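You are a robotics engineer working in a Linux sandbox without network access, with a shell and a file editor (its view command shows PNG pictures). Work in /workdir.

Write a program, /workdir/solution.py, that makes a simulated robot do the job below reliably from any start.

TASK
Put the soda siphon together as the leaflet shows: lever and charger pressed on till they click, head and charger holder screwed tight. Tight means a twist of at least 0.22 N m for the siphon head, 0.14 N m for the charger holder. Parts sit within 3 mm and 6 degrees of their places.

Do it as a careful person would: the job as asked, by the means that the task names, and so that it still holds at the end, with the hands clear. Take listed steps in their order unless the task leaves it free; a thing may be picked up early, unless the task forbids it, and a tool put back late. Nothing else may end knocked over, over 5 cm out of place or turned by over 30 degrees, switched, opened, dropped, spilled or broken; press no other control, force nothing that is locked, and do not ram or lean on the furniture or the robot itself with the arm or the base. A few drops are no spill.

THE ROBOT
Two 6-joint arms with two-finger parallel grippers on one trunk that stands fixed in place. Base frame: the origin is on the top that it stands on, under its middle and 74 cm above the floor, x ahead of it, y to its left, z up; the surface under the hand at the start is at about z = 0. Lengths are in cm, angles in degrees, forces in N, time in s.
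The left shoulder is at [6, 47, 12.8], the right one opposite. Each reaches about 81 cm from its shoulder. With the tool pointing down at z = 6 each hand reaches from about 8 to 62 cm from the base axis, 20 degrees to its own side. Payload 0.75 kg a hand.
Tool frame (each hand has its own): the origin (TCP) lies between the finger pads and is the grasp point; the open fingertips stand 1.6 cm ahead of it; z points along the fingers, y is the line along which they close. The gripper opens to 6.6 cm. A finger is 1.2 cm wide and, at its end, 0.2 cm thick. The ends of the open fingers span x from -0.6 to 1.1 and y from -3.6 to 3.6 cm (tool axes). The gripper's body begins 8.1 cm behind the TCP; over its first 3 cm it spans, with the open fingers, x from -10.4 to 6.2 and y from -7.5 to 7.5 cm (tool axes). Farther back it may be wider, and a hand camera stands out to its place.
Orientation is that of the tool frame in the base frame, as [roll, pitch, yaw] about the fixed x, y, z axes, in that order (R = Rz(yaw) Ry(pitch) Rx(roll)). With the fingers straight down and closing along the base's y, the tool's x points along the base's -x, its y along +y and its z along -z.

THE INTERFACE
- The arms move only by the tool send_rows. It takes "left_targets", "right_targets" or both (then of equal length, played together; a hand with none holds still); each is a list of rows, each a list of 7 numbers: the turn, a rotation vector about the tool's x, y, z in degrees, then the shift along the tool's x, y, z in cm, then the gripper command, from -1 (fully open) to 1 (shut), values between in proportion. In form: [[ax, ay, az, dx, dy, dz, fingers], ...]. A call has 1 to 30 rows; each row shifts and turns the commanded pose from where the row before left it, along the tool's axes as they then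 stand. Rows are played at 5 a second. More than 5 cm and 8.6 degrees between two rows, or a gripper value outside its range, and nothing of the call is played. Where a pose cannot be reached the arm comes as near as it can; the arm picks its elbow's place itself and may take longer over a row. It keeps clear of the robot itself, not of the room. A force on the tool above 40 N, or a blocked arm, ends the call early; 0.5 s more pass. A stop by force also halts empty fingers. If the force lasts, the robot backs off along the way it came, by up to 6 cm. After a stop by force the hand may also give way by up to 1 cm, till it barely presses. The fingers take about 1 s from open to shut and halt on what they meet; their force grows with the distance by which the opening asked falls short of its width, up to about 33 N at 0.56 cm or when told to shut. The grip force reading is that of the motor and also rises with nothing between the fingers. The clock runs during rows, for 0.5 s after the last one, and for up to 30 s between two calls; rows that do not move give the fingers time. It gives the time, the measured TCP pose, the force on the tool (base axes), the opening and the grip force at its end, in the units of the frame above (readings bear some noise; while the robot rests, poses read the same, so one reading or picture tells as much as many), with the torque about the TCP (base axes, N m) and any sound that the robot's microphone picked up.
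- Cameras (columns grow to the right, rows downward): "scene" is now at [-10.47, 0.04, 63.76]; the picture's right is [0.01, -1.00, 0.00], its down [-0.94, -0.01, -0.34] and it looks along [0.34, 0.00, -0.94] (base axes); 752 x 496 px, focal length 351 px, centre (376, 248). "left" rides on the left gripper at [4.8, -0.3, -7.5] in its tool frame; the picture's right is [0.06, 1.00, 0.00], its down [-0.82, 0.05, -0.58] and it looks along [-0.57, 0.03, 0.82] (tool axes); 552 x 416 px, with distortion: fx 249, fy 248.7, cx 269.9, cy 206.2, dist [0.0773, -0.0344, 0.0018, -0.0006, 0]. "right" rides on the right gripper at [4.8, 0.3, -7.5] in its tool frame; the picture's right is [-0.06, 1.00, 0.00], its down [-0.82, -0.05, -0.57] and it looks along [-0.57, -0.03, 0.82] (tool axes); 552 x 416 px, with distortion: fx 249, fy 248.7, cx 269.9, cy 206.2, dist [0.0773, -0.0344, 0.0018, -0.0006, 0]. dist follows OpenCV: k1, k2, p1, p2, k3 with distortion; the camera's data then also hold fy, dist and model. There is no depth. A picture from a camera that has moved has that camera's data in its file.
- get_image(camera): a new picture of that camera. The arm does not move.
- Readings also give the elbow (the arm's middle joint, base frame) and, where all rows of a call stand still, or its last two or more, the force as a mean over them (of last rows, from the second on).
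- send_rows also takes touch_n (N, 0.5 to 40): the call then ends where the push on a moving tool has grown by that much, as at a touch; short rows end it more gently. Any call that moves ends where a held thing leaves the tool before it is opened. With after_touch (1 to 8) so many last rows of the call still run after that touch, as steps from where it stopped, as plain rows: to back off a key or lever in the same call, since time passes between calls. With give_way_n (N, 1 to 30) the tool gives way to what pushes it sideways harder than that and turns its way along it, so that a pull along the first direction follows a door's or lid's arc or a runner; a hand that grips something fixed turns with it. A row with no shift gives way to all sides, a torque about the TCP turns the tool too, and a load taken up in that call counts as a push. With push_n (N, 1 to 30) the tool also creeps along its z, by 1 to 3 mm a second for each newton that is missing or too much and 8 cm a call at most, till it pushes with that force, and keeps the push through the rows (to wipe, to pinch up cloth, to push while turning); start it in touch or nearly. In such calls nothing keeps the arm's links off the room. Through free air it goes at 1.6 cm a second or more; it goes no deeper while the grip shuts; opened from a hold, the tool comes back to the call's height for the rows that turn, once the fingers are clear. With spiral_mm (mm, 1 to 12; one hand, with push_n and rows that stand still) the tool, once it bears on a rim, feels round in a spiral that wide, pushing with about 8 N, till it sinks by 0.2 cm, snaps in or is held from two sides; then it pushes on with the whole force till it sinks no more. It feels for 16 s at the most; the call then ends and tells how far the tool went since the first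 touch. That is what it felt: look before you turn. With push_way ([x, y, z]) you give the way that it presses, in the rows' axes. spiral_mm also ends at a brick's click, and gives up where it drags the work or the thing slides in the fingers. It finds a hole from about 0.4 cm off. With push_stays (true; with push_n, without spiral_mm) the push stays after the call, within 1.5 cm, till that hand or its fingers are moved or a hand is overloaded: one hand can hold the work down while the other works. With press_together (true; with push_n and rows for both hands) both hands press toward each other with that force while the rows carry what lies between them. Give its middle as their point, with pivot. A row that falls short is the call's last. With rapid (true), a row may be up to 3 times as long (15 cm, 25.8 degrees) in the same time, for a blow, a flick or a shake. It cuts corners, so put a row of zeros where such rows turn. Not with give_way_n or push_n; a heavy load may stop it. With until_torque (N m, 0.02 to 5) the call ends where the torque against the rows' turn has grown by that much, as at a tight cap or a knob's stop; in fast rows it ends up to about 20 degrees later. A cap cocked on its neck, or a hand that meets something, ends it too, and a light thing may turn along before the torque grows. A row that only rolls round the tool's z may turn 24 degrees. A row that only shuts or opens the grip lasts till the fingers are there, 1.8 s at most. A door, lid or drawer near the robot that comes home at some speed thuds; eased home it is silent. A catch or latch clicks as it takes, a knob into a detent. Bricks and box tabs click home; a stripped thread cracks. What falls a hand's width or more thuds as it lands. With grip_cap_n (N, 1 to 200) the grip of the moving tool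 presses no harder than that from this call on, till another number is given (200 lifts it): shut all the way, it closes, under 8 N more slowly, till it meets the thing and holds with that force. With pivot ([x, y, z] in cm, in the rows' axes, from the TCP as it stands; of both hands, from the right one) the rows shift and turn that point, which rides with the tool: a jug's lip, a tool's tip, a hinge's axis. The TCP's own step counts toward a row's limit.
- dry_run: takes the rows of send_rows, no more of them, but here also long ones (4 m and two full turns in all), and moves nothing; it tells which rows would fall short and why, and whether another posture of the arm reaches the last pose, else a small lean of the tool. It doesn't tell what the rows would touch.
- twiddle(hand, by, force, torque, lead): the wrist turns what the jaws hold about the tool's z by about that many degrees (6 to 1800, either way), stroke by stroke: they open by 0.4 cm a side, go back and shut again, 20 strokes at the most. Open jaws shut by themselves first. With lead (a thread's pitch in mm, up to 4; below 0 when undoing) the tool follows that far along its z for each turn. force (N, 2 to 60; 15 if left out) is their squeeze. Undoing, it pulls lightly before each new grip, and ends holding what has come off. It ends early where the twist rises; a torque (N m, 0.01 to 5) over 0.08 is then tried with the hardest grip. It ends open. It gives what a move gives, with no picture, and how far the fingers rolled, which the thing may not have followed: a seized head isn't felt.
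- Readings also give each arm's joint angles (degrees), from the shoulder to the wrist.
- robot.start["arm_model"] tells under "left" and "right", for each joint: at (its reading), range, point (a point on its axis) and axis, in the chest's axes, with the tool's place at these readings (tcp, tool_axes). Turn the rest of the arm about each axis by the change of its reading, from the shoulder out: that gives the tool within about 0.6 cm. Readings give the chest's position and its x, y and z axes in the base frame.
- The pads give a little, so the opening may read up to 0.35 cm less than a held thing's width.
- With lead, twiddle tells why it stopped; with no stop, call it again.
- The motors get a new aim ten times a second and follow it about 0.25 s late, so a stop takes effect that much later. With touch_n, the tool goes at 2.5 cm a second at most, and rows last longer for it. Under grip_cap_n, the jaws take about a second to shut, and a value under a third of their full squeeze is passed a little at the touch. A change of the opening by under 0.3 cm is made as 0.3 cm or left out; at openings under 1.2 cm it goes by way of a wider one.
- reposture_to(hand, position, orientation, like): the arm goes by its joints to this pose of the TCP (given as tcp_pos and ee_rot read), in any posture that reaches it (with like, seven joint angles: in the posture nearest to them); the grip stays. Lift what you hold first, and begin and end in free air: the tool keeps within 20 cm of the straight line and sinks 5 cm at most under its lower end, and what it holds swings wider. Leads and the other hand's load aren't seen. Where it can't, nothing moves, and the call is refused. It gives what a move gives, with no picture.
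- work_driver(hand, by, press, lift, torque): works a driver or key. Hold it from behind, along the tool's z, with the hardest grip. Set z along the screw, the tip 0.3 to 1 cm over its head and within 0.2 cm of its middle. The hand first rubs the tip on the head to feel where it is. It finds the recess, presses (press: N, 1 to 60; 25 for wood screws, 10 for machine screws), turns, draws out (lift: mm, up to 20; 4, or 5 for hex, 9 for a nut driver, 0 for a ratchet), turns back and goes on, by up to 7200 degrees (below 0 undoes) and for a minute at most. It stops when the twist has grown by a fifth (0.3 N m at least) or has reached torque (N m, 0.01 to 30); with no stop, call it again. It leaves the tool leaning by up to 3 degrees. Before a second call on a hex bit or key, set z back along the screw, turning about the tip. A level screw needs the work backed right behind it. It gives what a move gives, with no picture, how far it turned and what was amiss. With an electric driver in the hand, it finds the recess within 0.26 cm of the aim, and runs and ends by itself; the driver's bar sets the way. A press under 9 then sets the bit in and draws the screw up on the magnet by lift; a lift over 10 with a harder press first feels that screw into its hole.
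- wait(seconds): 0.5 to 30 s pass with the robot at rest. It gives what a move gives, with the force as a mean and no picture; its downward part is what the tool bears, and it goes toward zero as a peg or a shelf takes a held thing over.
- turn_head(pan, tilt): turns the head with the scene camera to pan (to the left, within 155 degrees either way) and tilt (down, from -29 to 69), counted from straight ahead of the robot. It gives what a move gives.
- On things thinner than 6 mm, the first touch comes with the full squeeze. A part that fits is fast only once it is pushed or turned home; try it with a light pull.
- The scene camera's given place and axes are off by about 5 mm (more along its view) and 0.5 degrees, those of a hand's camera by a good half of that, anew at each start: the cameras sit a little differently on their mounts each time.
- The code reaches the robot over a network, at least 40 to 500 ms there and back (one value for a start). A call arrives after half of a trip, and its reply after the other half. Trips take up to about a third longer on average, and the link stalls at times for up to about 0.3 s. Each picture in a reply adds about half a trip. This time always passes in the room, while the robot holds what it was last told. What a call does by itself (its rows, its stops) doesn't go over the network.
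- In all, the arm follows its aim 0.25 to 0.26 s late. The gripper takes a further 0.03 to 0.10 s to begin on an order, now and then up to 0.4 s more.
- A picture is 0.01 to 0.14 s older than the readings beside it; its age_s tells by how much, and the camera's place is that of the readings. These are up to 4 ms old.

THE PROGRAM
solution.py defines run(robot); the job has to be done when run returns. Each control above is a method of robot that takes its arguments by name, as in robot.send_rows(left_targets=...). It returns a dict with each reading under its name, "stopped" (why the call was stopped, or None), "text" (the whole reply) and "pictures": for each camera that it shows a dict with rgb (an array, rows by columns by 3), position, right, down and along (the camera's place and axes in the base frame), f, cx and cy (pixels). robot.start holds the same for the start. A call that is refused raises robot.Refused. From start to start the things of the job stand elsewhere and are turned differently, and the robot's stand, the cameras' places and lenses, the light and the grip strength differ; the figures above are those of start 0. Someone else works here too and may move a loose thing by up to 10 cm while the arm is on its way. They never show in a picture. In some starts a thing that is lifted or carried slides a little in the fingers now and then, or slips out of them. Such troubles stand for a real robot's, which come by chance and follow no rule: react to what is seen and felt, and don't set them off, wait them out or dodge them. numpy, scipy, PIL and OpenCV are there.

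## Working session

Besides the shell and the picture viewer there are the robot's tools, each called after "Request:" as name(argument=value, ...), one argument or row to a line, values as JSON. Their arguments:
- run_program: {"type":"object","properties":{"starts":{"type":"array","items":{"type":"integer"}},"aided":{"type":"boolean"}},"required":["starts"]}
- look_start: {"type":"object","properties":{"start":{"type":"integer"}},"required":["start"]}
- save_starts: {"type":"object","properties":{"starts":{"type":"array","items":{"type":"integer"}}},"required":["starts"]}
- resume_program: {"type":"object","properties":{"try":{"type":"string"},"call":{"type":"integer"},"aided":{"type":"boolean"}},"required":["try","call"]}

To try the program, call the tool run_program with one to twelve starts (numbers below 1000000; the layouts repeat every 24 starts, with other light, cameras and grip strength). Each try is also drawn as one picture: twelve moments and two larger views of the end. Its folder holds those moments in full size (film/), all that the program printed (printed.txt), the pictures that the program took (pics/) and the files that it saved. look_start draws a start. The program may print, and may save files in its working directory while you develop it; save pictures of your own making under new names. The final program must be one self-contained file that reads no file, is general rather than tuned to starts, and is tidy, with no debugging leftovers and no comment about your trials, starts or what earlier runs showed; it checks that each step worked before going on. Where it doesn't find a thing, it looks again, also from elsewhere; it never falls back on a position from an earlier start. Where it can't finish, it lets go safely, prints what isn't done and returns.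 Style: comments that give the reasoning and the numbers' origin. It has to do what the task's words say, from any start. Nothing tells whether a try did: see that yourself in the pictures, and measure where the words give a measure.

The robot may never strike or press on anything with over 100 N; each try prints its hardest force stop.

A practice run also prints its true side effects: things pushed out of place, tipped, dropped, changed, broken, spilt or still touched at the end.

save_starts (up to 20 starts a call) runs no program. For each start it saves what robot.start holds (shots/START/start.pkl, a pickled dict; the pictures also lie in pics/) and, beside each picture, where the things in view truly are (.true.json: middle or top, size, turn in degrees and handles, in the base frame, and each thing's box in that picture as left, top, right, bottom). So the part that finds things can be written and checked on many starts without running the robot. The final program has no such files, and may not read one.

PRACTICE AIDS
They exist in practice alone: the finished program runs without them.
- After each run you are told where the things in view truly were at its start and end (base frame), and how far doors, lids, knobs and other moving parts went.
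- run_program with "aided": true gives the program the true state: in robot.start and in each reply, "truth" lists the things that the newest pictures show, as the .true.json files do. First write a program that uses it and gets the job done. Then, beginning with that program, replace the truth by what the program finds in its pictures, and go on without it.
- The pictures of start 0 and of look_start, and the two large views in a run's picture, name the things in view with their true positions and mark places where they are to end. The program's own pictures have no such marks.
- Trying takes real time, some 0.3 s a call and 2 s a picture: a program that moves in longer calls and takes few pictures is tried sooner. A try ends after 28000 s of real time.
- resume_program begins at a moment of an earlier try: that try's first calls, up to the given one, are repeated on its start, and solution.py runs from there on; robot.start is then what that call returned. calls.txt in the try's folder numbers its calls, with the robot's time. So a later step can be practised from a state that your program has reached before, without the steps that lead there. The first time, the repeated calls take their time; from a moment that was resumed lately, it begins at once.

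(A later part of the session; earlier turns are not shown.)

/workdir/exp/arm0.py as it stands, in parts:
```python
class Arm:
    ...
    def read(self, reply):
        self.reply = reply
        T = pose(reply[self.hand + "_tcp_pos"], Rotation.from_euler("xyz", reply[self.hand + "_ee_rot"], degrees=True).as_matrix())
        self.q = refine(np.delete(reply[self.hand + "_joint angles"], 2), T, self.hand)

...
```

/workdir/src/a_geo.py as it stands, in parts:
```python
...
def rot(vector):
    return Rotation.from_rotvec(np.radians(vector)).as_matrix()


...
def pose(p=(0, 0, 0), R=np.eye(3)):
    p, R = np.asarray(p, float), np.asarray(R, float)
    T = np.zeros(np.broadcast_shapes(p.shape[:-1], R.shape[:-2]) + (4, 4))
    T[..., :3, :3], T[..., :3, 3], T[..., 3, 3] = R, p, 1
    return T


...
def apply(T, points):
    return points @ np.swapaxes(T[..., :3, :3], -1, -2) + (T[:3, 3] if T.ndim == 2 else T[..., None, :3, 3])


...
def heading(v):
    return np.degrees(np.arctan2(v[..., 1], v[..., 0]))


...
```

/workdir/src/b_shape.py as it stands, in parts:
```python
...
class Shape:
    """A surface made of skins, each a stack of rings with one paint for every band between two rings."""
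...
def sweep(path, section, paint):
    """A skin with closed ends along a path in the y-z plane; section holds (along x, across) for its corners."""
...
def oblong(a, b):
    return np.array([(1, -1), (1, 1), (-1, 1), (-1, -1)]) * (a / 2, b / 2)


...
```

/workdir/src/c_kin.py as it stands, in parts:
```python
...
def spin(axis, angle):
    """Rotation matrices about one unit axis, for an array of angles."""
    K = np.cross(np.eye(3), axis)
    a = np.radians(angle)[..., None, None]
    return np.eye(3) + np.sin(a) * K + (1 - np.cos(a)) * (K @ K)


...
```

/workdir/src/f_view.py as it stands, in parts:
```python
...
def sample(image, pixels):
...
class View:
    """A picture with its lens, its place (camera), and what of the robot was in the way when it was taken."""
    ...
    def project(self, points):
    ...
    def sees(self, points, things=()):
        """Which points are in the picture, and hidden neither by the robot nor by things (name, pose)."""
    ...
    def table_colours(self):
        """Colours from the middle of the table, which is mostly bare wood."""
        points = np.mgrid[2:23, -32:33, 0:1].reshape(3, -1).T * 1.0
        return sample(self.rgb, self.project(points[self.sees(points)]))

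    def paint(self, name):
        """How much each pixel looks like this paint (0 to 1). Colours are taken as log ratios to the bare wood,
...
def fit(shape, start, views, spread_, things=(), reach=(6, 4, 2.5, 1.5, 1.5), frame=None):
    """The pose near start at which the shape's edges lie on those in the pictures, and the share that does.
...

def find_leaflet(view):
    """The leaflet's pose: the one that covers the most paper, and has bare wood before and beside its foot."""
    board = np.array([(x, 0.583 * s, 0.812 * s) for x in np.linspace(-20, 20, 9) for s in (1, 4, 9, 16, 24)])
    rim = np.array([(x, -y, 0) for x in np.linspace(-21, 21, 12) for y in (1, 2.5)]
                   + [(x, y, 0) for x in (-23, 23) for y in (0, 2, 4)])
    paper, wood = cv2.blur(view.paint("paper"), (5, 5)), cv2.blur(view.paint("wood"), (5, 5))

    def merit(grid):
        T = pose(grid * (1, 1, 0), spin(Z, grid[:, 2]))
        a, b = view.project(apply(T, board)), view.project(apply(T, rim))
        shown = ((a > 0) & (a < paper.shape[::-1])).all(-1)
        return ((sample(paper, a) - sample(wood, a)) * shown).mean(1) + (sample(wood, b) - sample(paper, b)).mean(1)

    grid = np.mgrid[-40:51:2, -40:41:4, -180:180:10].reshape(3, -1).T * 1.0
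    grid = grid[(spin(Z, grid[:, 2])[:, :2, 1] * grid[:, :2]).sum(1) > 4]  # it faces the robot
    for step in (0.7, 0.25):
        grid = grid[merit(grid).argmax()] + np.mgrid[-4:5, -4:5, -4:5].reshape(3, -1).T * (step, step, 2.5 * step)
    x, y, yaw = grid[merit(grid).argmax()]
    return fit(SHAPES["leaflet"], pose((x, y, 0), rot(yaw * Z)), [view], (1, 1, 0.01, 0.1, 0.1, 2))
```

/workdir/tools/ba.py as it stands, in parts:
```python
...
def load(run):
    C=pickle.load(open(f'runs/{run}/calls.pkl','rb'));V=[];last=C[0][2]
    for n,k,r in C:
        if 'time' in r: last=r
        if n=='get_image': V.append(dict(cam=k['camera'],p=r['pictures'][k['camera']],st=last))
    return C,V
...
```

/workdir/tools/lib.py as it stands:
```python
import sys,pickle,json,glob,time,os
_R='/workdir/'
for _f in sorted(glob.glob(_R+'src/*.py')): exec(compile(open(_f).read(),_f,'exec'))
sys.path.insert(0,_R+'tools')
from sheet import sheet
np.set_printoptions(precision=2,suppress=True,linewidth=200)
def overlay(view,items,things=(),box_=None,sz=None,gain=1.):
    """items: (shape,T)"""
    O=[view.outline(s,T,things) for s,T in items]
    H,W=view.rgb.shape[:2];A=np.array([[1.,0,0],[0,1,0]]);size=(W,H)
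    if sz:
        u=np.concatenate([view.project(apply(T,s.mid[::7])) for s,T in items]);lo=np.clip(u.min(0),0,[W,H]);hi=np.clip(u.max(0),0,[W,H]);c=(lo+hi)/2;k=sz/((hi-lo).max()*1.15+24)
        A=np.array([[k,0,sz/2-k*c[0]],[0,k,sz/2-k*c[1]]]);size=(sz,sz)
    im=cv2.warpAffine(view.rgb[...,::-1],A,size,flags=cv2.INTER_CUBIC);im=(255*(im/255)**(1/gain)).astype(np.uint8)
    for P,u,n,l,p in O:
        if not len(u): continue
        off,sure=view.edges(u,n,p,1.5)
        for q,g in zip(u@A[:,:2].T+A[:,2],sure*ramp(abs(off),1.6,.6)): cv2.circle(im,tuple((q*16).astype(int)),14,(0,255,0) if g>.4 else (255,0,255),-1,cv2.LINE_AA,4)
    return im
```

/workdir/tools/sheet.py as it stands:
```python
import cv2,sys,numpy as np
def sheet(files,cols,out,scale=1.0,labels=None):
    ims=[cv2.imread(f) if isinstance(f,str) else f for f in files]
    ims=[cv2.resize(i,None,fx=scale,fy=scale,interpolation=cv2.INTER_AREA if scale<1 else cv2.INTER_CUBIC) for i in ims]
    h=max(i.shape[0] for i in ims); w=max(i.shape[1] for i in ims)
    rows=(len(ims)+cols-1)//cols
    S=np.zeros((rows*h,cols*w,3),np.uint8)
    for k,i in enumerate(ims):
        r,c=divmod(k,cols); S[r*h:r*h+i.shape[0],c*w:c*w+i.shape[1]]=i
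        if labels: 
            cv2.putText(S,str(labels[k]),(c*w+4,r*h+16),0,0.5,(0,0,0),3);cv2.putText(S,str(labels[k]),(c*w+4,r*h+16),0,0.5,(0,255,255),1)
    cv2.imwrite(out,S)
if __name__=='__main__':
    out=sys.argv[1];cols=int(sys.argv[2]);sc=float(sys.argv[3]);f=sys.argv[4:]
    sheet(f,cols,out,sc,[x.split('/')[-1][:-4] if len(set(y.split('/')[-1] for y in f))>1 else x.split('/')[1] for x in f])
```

View /workdir/view/a.png

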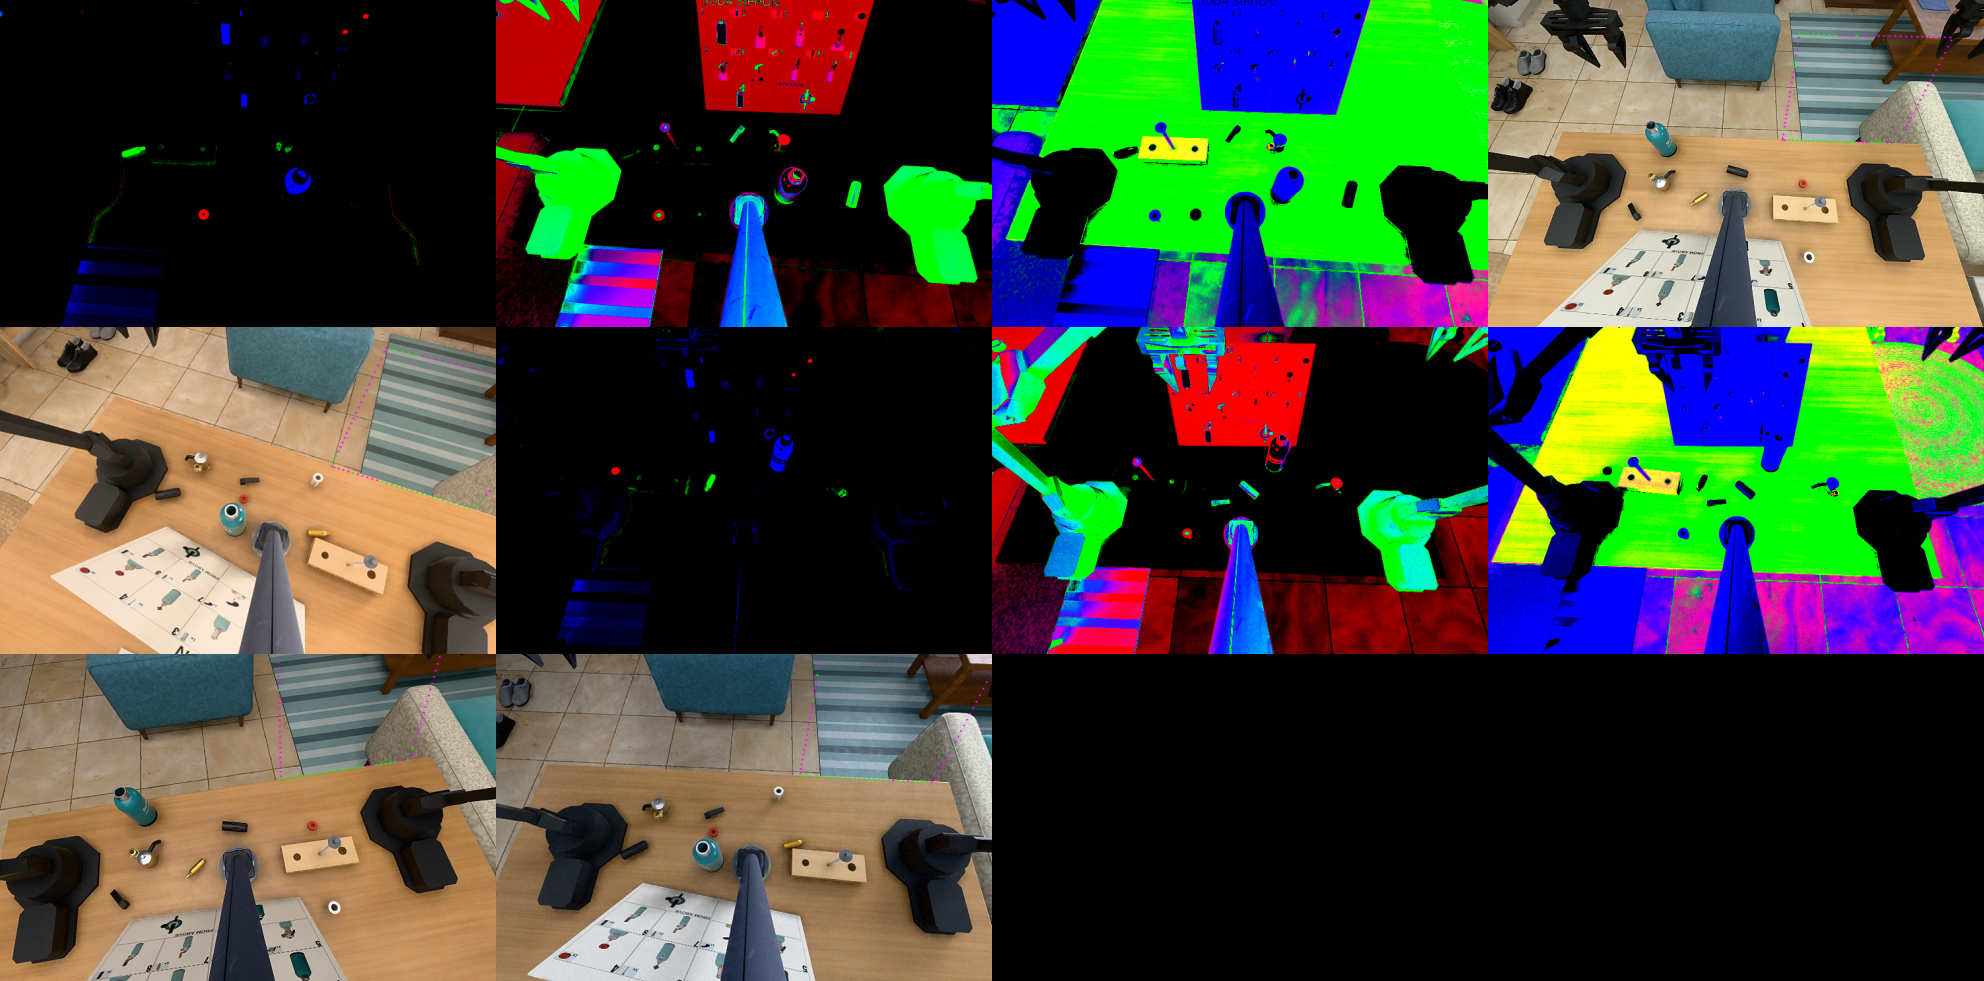

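```bash
cd /workdir; python3 - <<'E'
import re
s=open('src/f_view.py').read()
i=s.index('def find_leaflet')
s=s[:i]+'''def on_leaflet(across, up):
    return np.array([(x, 0.583 * s, 0.812 * s) for x in across for s in up])


def find_leaflet(view):
    """The leaflet's pose: the one that covers the most paper and has bare wood before it and on both sides."""
    zones = [(on_leaflet(np.linspace(-20, 20, 9), (1, 4, 9, 16)), 2), (on_leaflet((-22.5, -24), (0, 3, 6, 9)), -1),
             (on_leaflet((22.5, 24), (0, 3, 6, 9)), -1), (on_leaflet(np.linspace(-21, 21, 12), (-1, -2)) * (1, 2, 0), -1)]
    paper = cv2.blur(view.paint("paper") - view.paint("wood"), (5, 5))

    def merit(grid):
        T, total = pose(grid * (1, 1, 0), spin(Z, grid[:, 2])), 0
        for points, weight in zones:
            pixels = view.project(apply(T, points))
            total += weight * (sample(paper, pixels) * ((pixels > 0) & (pixels < paper.shape[::-1])).all(-1)).mean(1)
        return total

    grid = np.mgrid[-40:51:2, -40:41:2, -180:180:6].reshape(3, -1).T * 1.0
    grid = grid[(spin(Z, grid[:, 2])[:, :2, 1] * grid[:, :2]).sum(1) > 4]  # it faces the robot
    for step in (0.7, 0.25):
        grid = grid[merit(grid).argmax()] + np.mgrid[-4:5, -4:5, -4:5].reshape(3, -1).T * (step, step, 2.5 * step)
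    x, y, yaw = grid[merit(grid).argmax()]
    return fit(SHAPES["leaflet"], pose((x, y, 0), rot(yaw * Z)), [view], (1, 1, 0.01, 0.1, 0.1, 2))
'''
open('src/f_view.py','w').write(s)
E
cat > tools/t_leaf.py <<'E'
import sys;sys.path.insert(0,'/workdir/tools')
from lib import *
ims=[]
for s in range(40):
    st=pickle.load(open(f'shots/{s}/start.pkl','rb'));v=View(st['pictures']['scene']);v.wood=np.median(v.table_colours(),0)
    t=time.time();T,sc=find_leaflet(v);c=apply(T,np.array([0,9.5,0]))
    def col(P): 
        P=P[v.sees(P)];r,g,b=np.log((np.median(sample(v.rgb,v.project(P)),0)+8)/(v.wood+8)) if len(P) else np.zeros(3);return np.array([g,r-g,g-b])
    tr={o['name']:np.array(o['centre']) for o in json.load(open(f'shots/{s}/pics/000_scene.true.json'))['things']}
    def ext(n,f):
        if n not in tr: return 0
        u=v.project(tr[n]).astype(int);r,g,b=np.log((v.rgb[u[1]-14:u[1]+14,u[0]-14:u[0]+14].reshape(-1,3)+8.)/(v.wood+8)).T;c=np.c_[g,r-g,g-b];return c[np.argsort(-c@f)[:40]].mean(0)
    print(s,v.wood.astype(int),c[:2].round(),heading(T[:3,0]).round(),round(sc,2),'paper',col(apply(T,on_leaflet(np.linspace(-20,20,20),range(1,20)))),'red',ext('gasket',[0,1,0]),'gold',ext('soda charger',[1,-2,1]),'blk',ext('charger holder',[-1,0,0]))
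    if s in(9,15,33,39): ims.append(overlay(v,[(SHAPES['leaflet'],T)]))
sheet(ims,4,'view/a.png',.6)
E
python3 tools/t_leaf.py | tr -s ' '
```

```text
0 [170 136 92] [39. -4.] -88.0 0.58 paper [ 0.4 -0.2 -0.29] red [-1.3 0.99 0.31] gold [ 0.13 -0. 0.7 ] blk [-1.37 -0.09 -0.06]
1 [209 160 113] [43. -0.] -92.0 0.35 paper [ 0.25 -0.19 -0.26] red [-0.74 0.67 0.03] gold [ 0.24 -0.09 0.09] blk [-2.14 0.06 -0.13]
2 [163 127 88] [44. 4.] -89.0 0.55 paper [ 0.18 -0.19 -0.26] red [-2.55 1.66 -0.07] gold [ 0.02 -0.03 1.19] blk [-2.83 0.08 -0.34]
3 [199 157 113] [42. -7.] -89.0 0.54 paper [ 0.21 -0.19 -0.25] red [-1.61 1.08 0.12] gold [-0.57 0.09 1.9 ] blk [-2.35 0.03 -0.04]
4 [168 131 87] [42. 1.] -88.0 0.32 paper [ 0.28 -0.2 -0.3 ] red [-1.86 1.31 -0. ] gold [-0.26 0.06 1.77] blk [-2.69 0.3 -0.22]
5 [194 148 103] [38. -4.] -87.0 0.54 paper [ 0.35 -0.21 -0.27] red [-1.81 1.3 0.29] gold [-0.15 -0.01 1.44] blk [-1.97 0.04 -0.06]
6 [164 125 78] [41. 5.] -92.0 0.61 paper [ 0.44 -0.22 -0.34] red [-1.98 1.33 0.13] gold [-0.33 0.03 1.96] blk [-1.96 0.17 0.33]
7 [142 108 75] [42. -7.] -89.0 0.52 paper [ 0.41 -0.21 -0.29] red [-1.04 0.87 0.22] gold [-0.31 0.04 1.51] blk [-2.03 0.09 -0.12]
8 [190 148 102] [44. 6.] -94.0 0.49 paper [ 0.46 -0.22 -0.3 ] red [-1.8 1.25 0.39] gold [-0.26 0.05 1.55] blk [-2.08 -0. -0.07]
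9 [206 162 107] [-19. 9.] 88.0 0.38 paper [ 0.27 -0.22 -0.33] red [-1.48 1.1 0.21] gold [-0.2 -0.02 1.13] blk [-2.41 0.16 0.14]
10 [214 169 128] [42. 7.] -88.0 0.37 paper [ 0.16 -0.18 -0.21] red [-1.14 0.84 0.34] gold [-0.35 0.05 1.27] blk [-1.94 -0.01 -0.08]
11 [145 104 68] [42. -1.] -88.0 0.62 paper [ 0.26 -0.2 -0.27] red [-1.84 1.25 0.23] gold [-0.39 0.08 1.77] blk [-2.16 0.28 0.08]
12 [166 132 91] [42. -3.] -91.0 0.44 paper [ 0.54 -0.22 -0.34] red [-1.23 0.95 0.54] gold [-0.16 -0.02 1.26] blk [-1.87 0.04 -0.07]
13 [148 114 82] [43. -0.] -94.0 0.39 paper [ 0.57 -0.24 -0.32] red [-1.02 0.89 0.18] gold [ 0.01 -0.01 0.99] blk [-1.79 -0.09 -0.4 ]
14 [162 126 84] [ 45. -11.] -90.0 0.32 paper [ 0.45 -0.22 -0.3 ] red [-1. 0.85 0.37] gold [-0.16 0.02 1.43] blk [-1.8 0.1 0.37]
15 [212 153 97] [-18. 10.] 82.0 0.43 paper [ 0.34 -0.23 -0.32] red [-1. 0.76 0.27] gold [-0.05 0.03 0.93] blk [-1.58 -0.02 -0.02]
16 [172 144 113] [44. 7.] -89.0 0.51 paper [ 0.19 -0.19 -0.23] red [-1.5 1.04 0.35] gold [ 0.28 -0.05 0.36] blk [-2.29 0.08 -0.05]
17 [195 153 107] [42. 1.] -91.0 0.39 paper [ 0.48 -0.23 -0.31] red [-1.31 0.96 0.33] gold [-0.38 0.04 1.67] blk [-1.75 -0.1 -0.18]
18 [172 133 89] [28. -9.] -91.0 0.36 paper [ 0.56 -0.24 -0.35] red [-1.15 0.91 0.26] gold [-0.03 -0.01 1.06] blk [-1.41 -0.14 -0.31]
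19 [198 166 125] [32. -3.] -85.0 0.42 paper [ 0.22 -0.18 -0.24] red [-0.9 0.78 0.11] gold [ 0.28 -0.07 0.24] blk [-2.16 -0.06 -0.1 ]
20 [143 110 76] [39. -8.] -88.0 0.46 paper [ 0.39 -0.22 -0.28] red [-1.57 1.18 0.39] gold [-0.14 0.02 1.39] blk [-2.59 0.22 -0.29]
21 [160 120 80] [43. 6.] -92.0 0.38 paper [ 0.27 -0.21 -0.32] red [-1.81 1.27 0.32] gold [-0.12 0.04 1.53] blk [-1.98 0.05 -0.13]
22 [151 121 82] [41. 2.] -89.0 0.29 paper [ 0.66 -0.25 -0.35] red [-1.94 1.31 0.24] gold [ 0.04 -0.02 0.93] blk [-1.52 -0.3 -0.31]
23 [165 129 92] [45. -5.] -88.0 0.57 paper [ 0.49 -0.24 -0.32] red [-1.19 0.95 0.31] gold [-0.48 -0.01 1.74] blk [-2.45 0.19 -0.25]
24 [144 110 73] [39. -4.] -89.0 0.54 paper [ 0.63 -0.24 -0.37] red [-1.45 1.17 0.17] gold [ 0.2 -0.06 0.99] blk [-1.92 -0.04 -0.19]
25 [149 117 78] [44. 2.] -91.0 0.42 paper [ 0.63 -0.24 -0.37] red [-1.3 1.01 0.44] gold [ 0.13 -0.05 0.94] blk [-1.89 -0.18 -0.28]
26 [229 198 157] [44. 2.] -89.0 0.58 paper [ 0.22 -0.18 -0.23] red [-1.38 0.93 0.4 ] gold [ 0.2 -0.1 0.35] blk [-1.95 -0.04 -0.05]
27 [205 172 128] [42. -6.] -90.0 0.65 paper [ 0.13 -0.18 -0.23] red [-0.78 0.7 -0.04] gold [-0.26 0.02 1.2 ] blk [-1.89 -0.21 -0.2 ]
28 [195 150 106] [43. 2.] -88.0 0.54 paper [ 0.29 -0.19 -0.27] red [-1.66 1.11 0.38] gold [-0.09 0.02 0.91] blk [-1.7 0.02 -0.19]
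29 [168 130 88] [40. -3.] -87.0 0.36 paper [ 0.54 -0.23 -0.32] red [-2.07 1.4 0.06] gold [ 0.22 -0.11 0.76] blk [-1.93 -0.05 -0. ]
30 [175 143 104] [41. 4.] -91.0 0.45 paper [ 0.29 -0.2 -0.28] red [-1.2 0.91 0.33] gold [-0.32 0.05 1.71] blk [-2.11 0.12 0.08]
31 [195 153 103] [41. -5.] -89.0 0.55 paper [ 0.3 -0.2 -0.27] red [-0.93 0.79 0.19] gold [-0.34 0.06 1.5 ] blk [-1.9 0.04 0.16]
32 [201 162 113] [43. 4.] -94.0 0.46 paper [ 0.13 -0.18 -0.24] red [-1.2 0.83 0.35] gold [-0.48 0.11 1.74] blk [-2.14 0.14 0.4 ]
33 [181 133 85] [-18. 8.] 88.0 0.46 paper [ 0.24 -0.22 -0.34] red [-1.52 1.15 0.31] gold [-0.17 0.01 1.44] blk [-2.75 0.34 -0.31]
34 [172 137 98] [42. 9.] -86.0 0.43 paper [ 0.18 -0.19 -0.24] red [-1.55 1.14 0.26] gold [-0.37 0.05 1.65] blk [-2.4 0.09 -0.09]
35 [161 121 74] [44. -3.] -88.0 0.32 paper [ 0.29 -0.2 -0.32] red [-1.4 0.98 0.44] gold [-0.1 0.05 1.13] blk [-1.51 -0.04 0.02]
36 [155 118 80] [42. -3.] -90.0 0.53 paper [ 0.5 -0.22 -0.31] red [-1.37 1.06 0.38] gold [ 0.12 -0. 0.89] blk [-1.97 0.01 -0.19]
37 [156 124 84] [42. -0.] -94.0 0.38 paper [ 0.52 -0.23 -0.33] red [-1.53 1.12 0.22] gold [-0.19 0.03 1.46] blk [-2.37 0.07 -0.15]
38 [159 134 100] [ 44. -11.] -89.0 0.46 paper [ 0.23 -0.2 -0.27] red [-1.2 0.93 0.31] gold [-0.14 -0. 1.32] blk [-2.05 -0.12 -0.18]
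39 [150 116 81] [-18. 9.] 82.0 0.42 paper [ 0.51 -0.25 -0.34] red [-1.58 1.13 0.21] gold [ 0.16 -0.03 0.83] blk [-2.39 0.11 -0.3 ]
```

View /workdir/view/a.png

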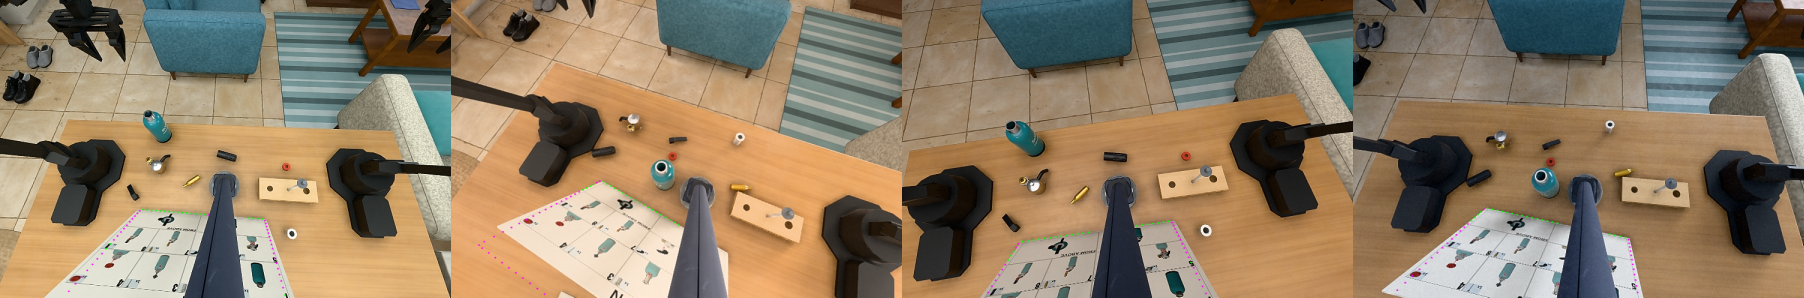

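```bash
cd /workdir; cat > /tmp/t.py <<'E'
import sys;sys.path.insert(0,'/workdir/tools')
from lib import *
V=[]
for s in (1,9,14,15,17,18,19,20,33,39,25,38):
    st=pickle.load(open(f'shots/{s}/start.pkl','rb'));v=View(st['pictures']['scene']);v.wood=np.median(v.table_colours(),0);V.append((v,find_leaflet(v)[0]))
for w in (41.4,42):
 for zt in(26.,26.5):
  print(w,zt,[round(np.mean([fit(Shape(sweep([(0,0,.1),(0,yt,zt)],oblong(w,.3),'paper'),grain=1.5),T,[v],(1,1,.3,.3,.3,2),reach=(10,6,4,2,2))[1] for v,T in V]),2) for yt in(13,14,15,16,17,18,19)])
E
python3 /tmp/t.py
```

```text
41.4 26.0 [np.float64(0.6), np.float64(0.76), np.float64(0.88), np.float64(0.69), np.float64(0.54), np.float64(0.44), np.float64(0.42)]
41.4 26.5 [np.float64(0.57), np.float64(0.83), np.float64(0.78), np.float64(0.63), np.float64(0.5), np.float64(0.45), np.float64(0.43)]
42 26.0 [np.float64(0.61), np.float64(0.71), np.float64(0.93), np.float64(0.78), np.float64(0.54), np.float64(0.44), np.float64(0.45)]
42 26.5 [np.float64(0.59), np.float64(0.81), np.float64(0.92), np.float64(0.69), np.float64(0.52), np.float64(0.51), np.float64(0.47)]
```

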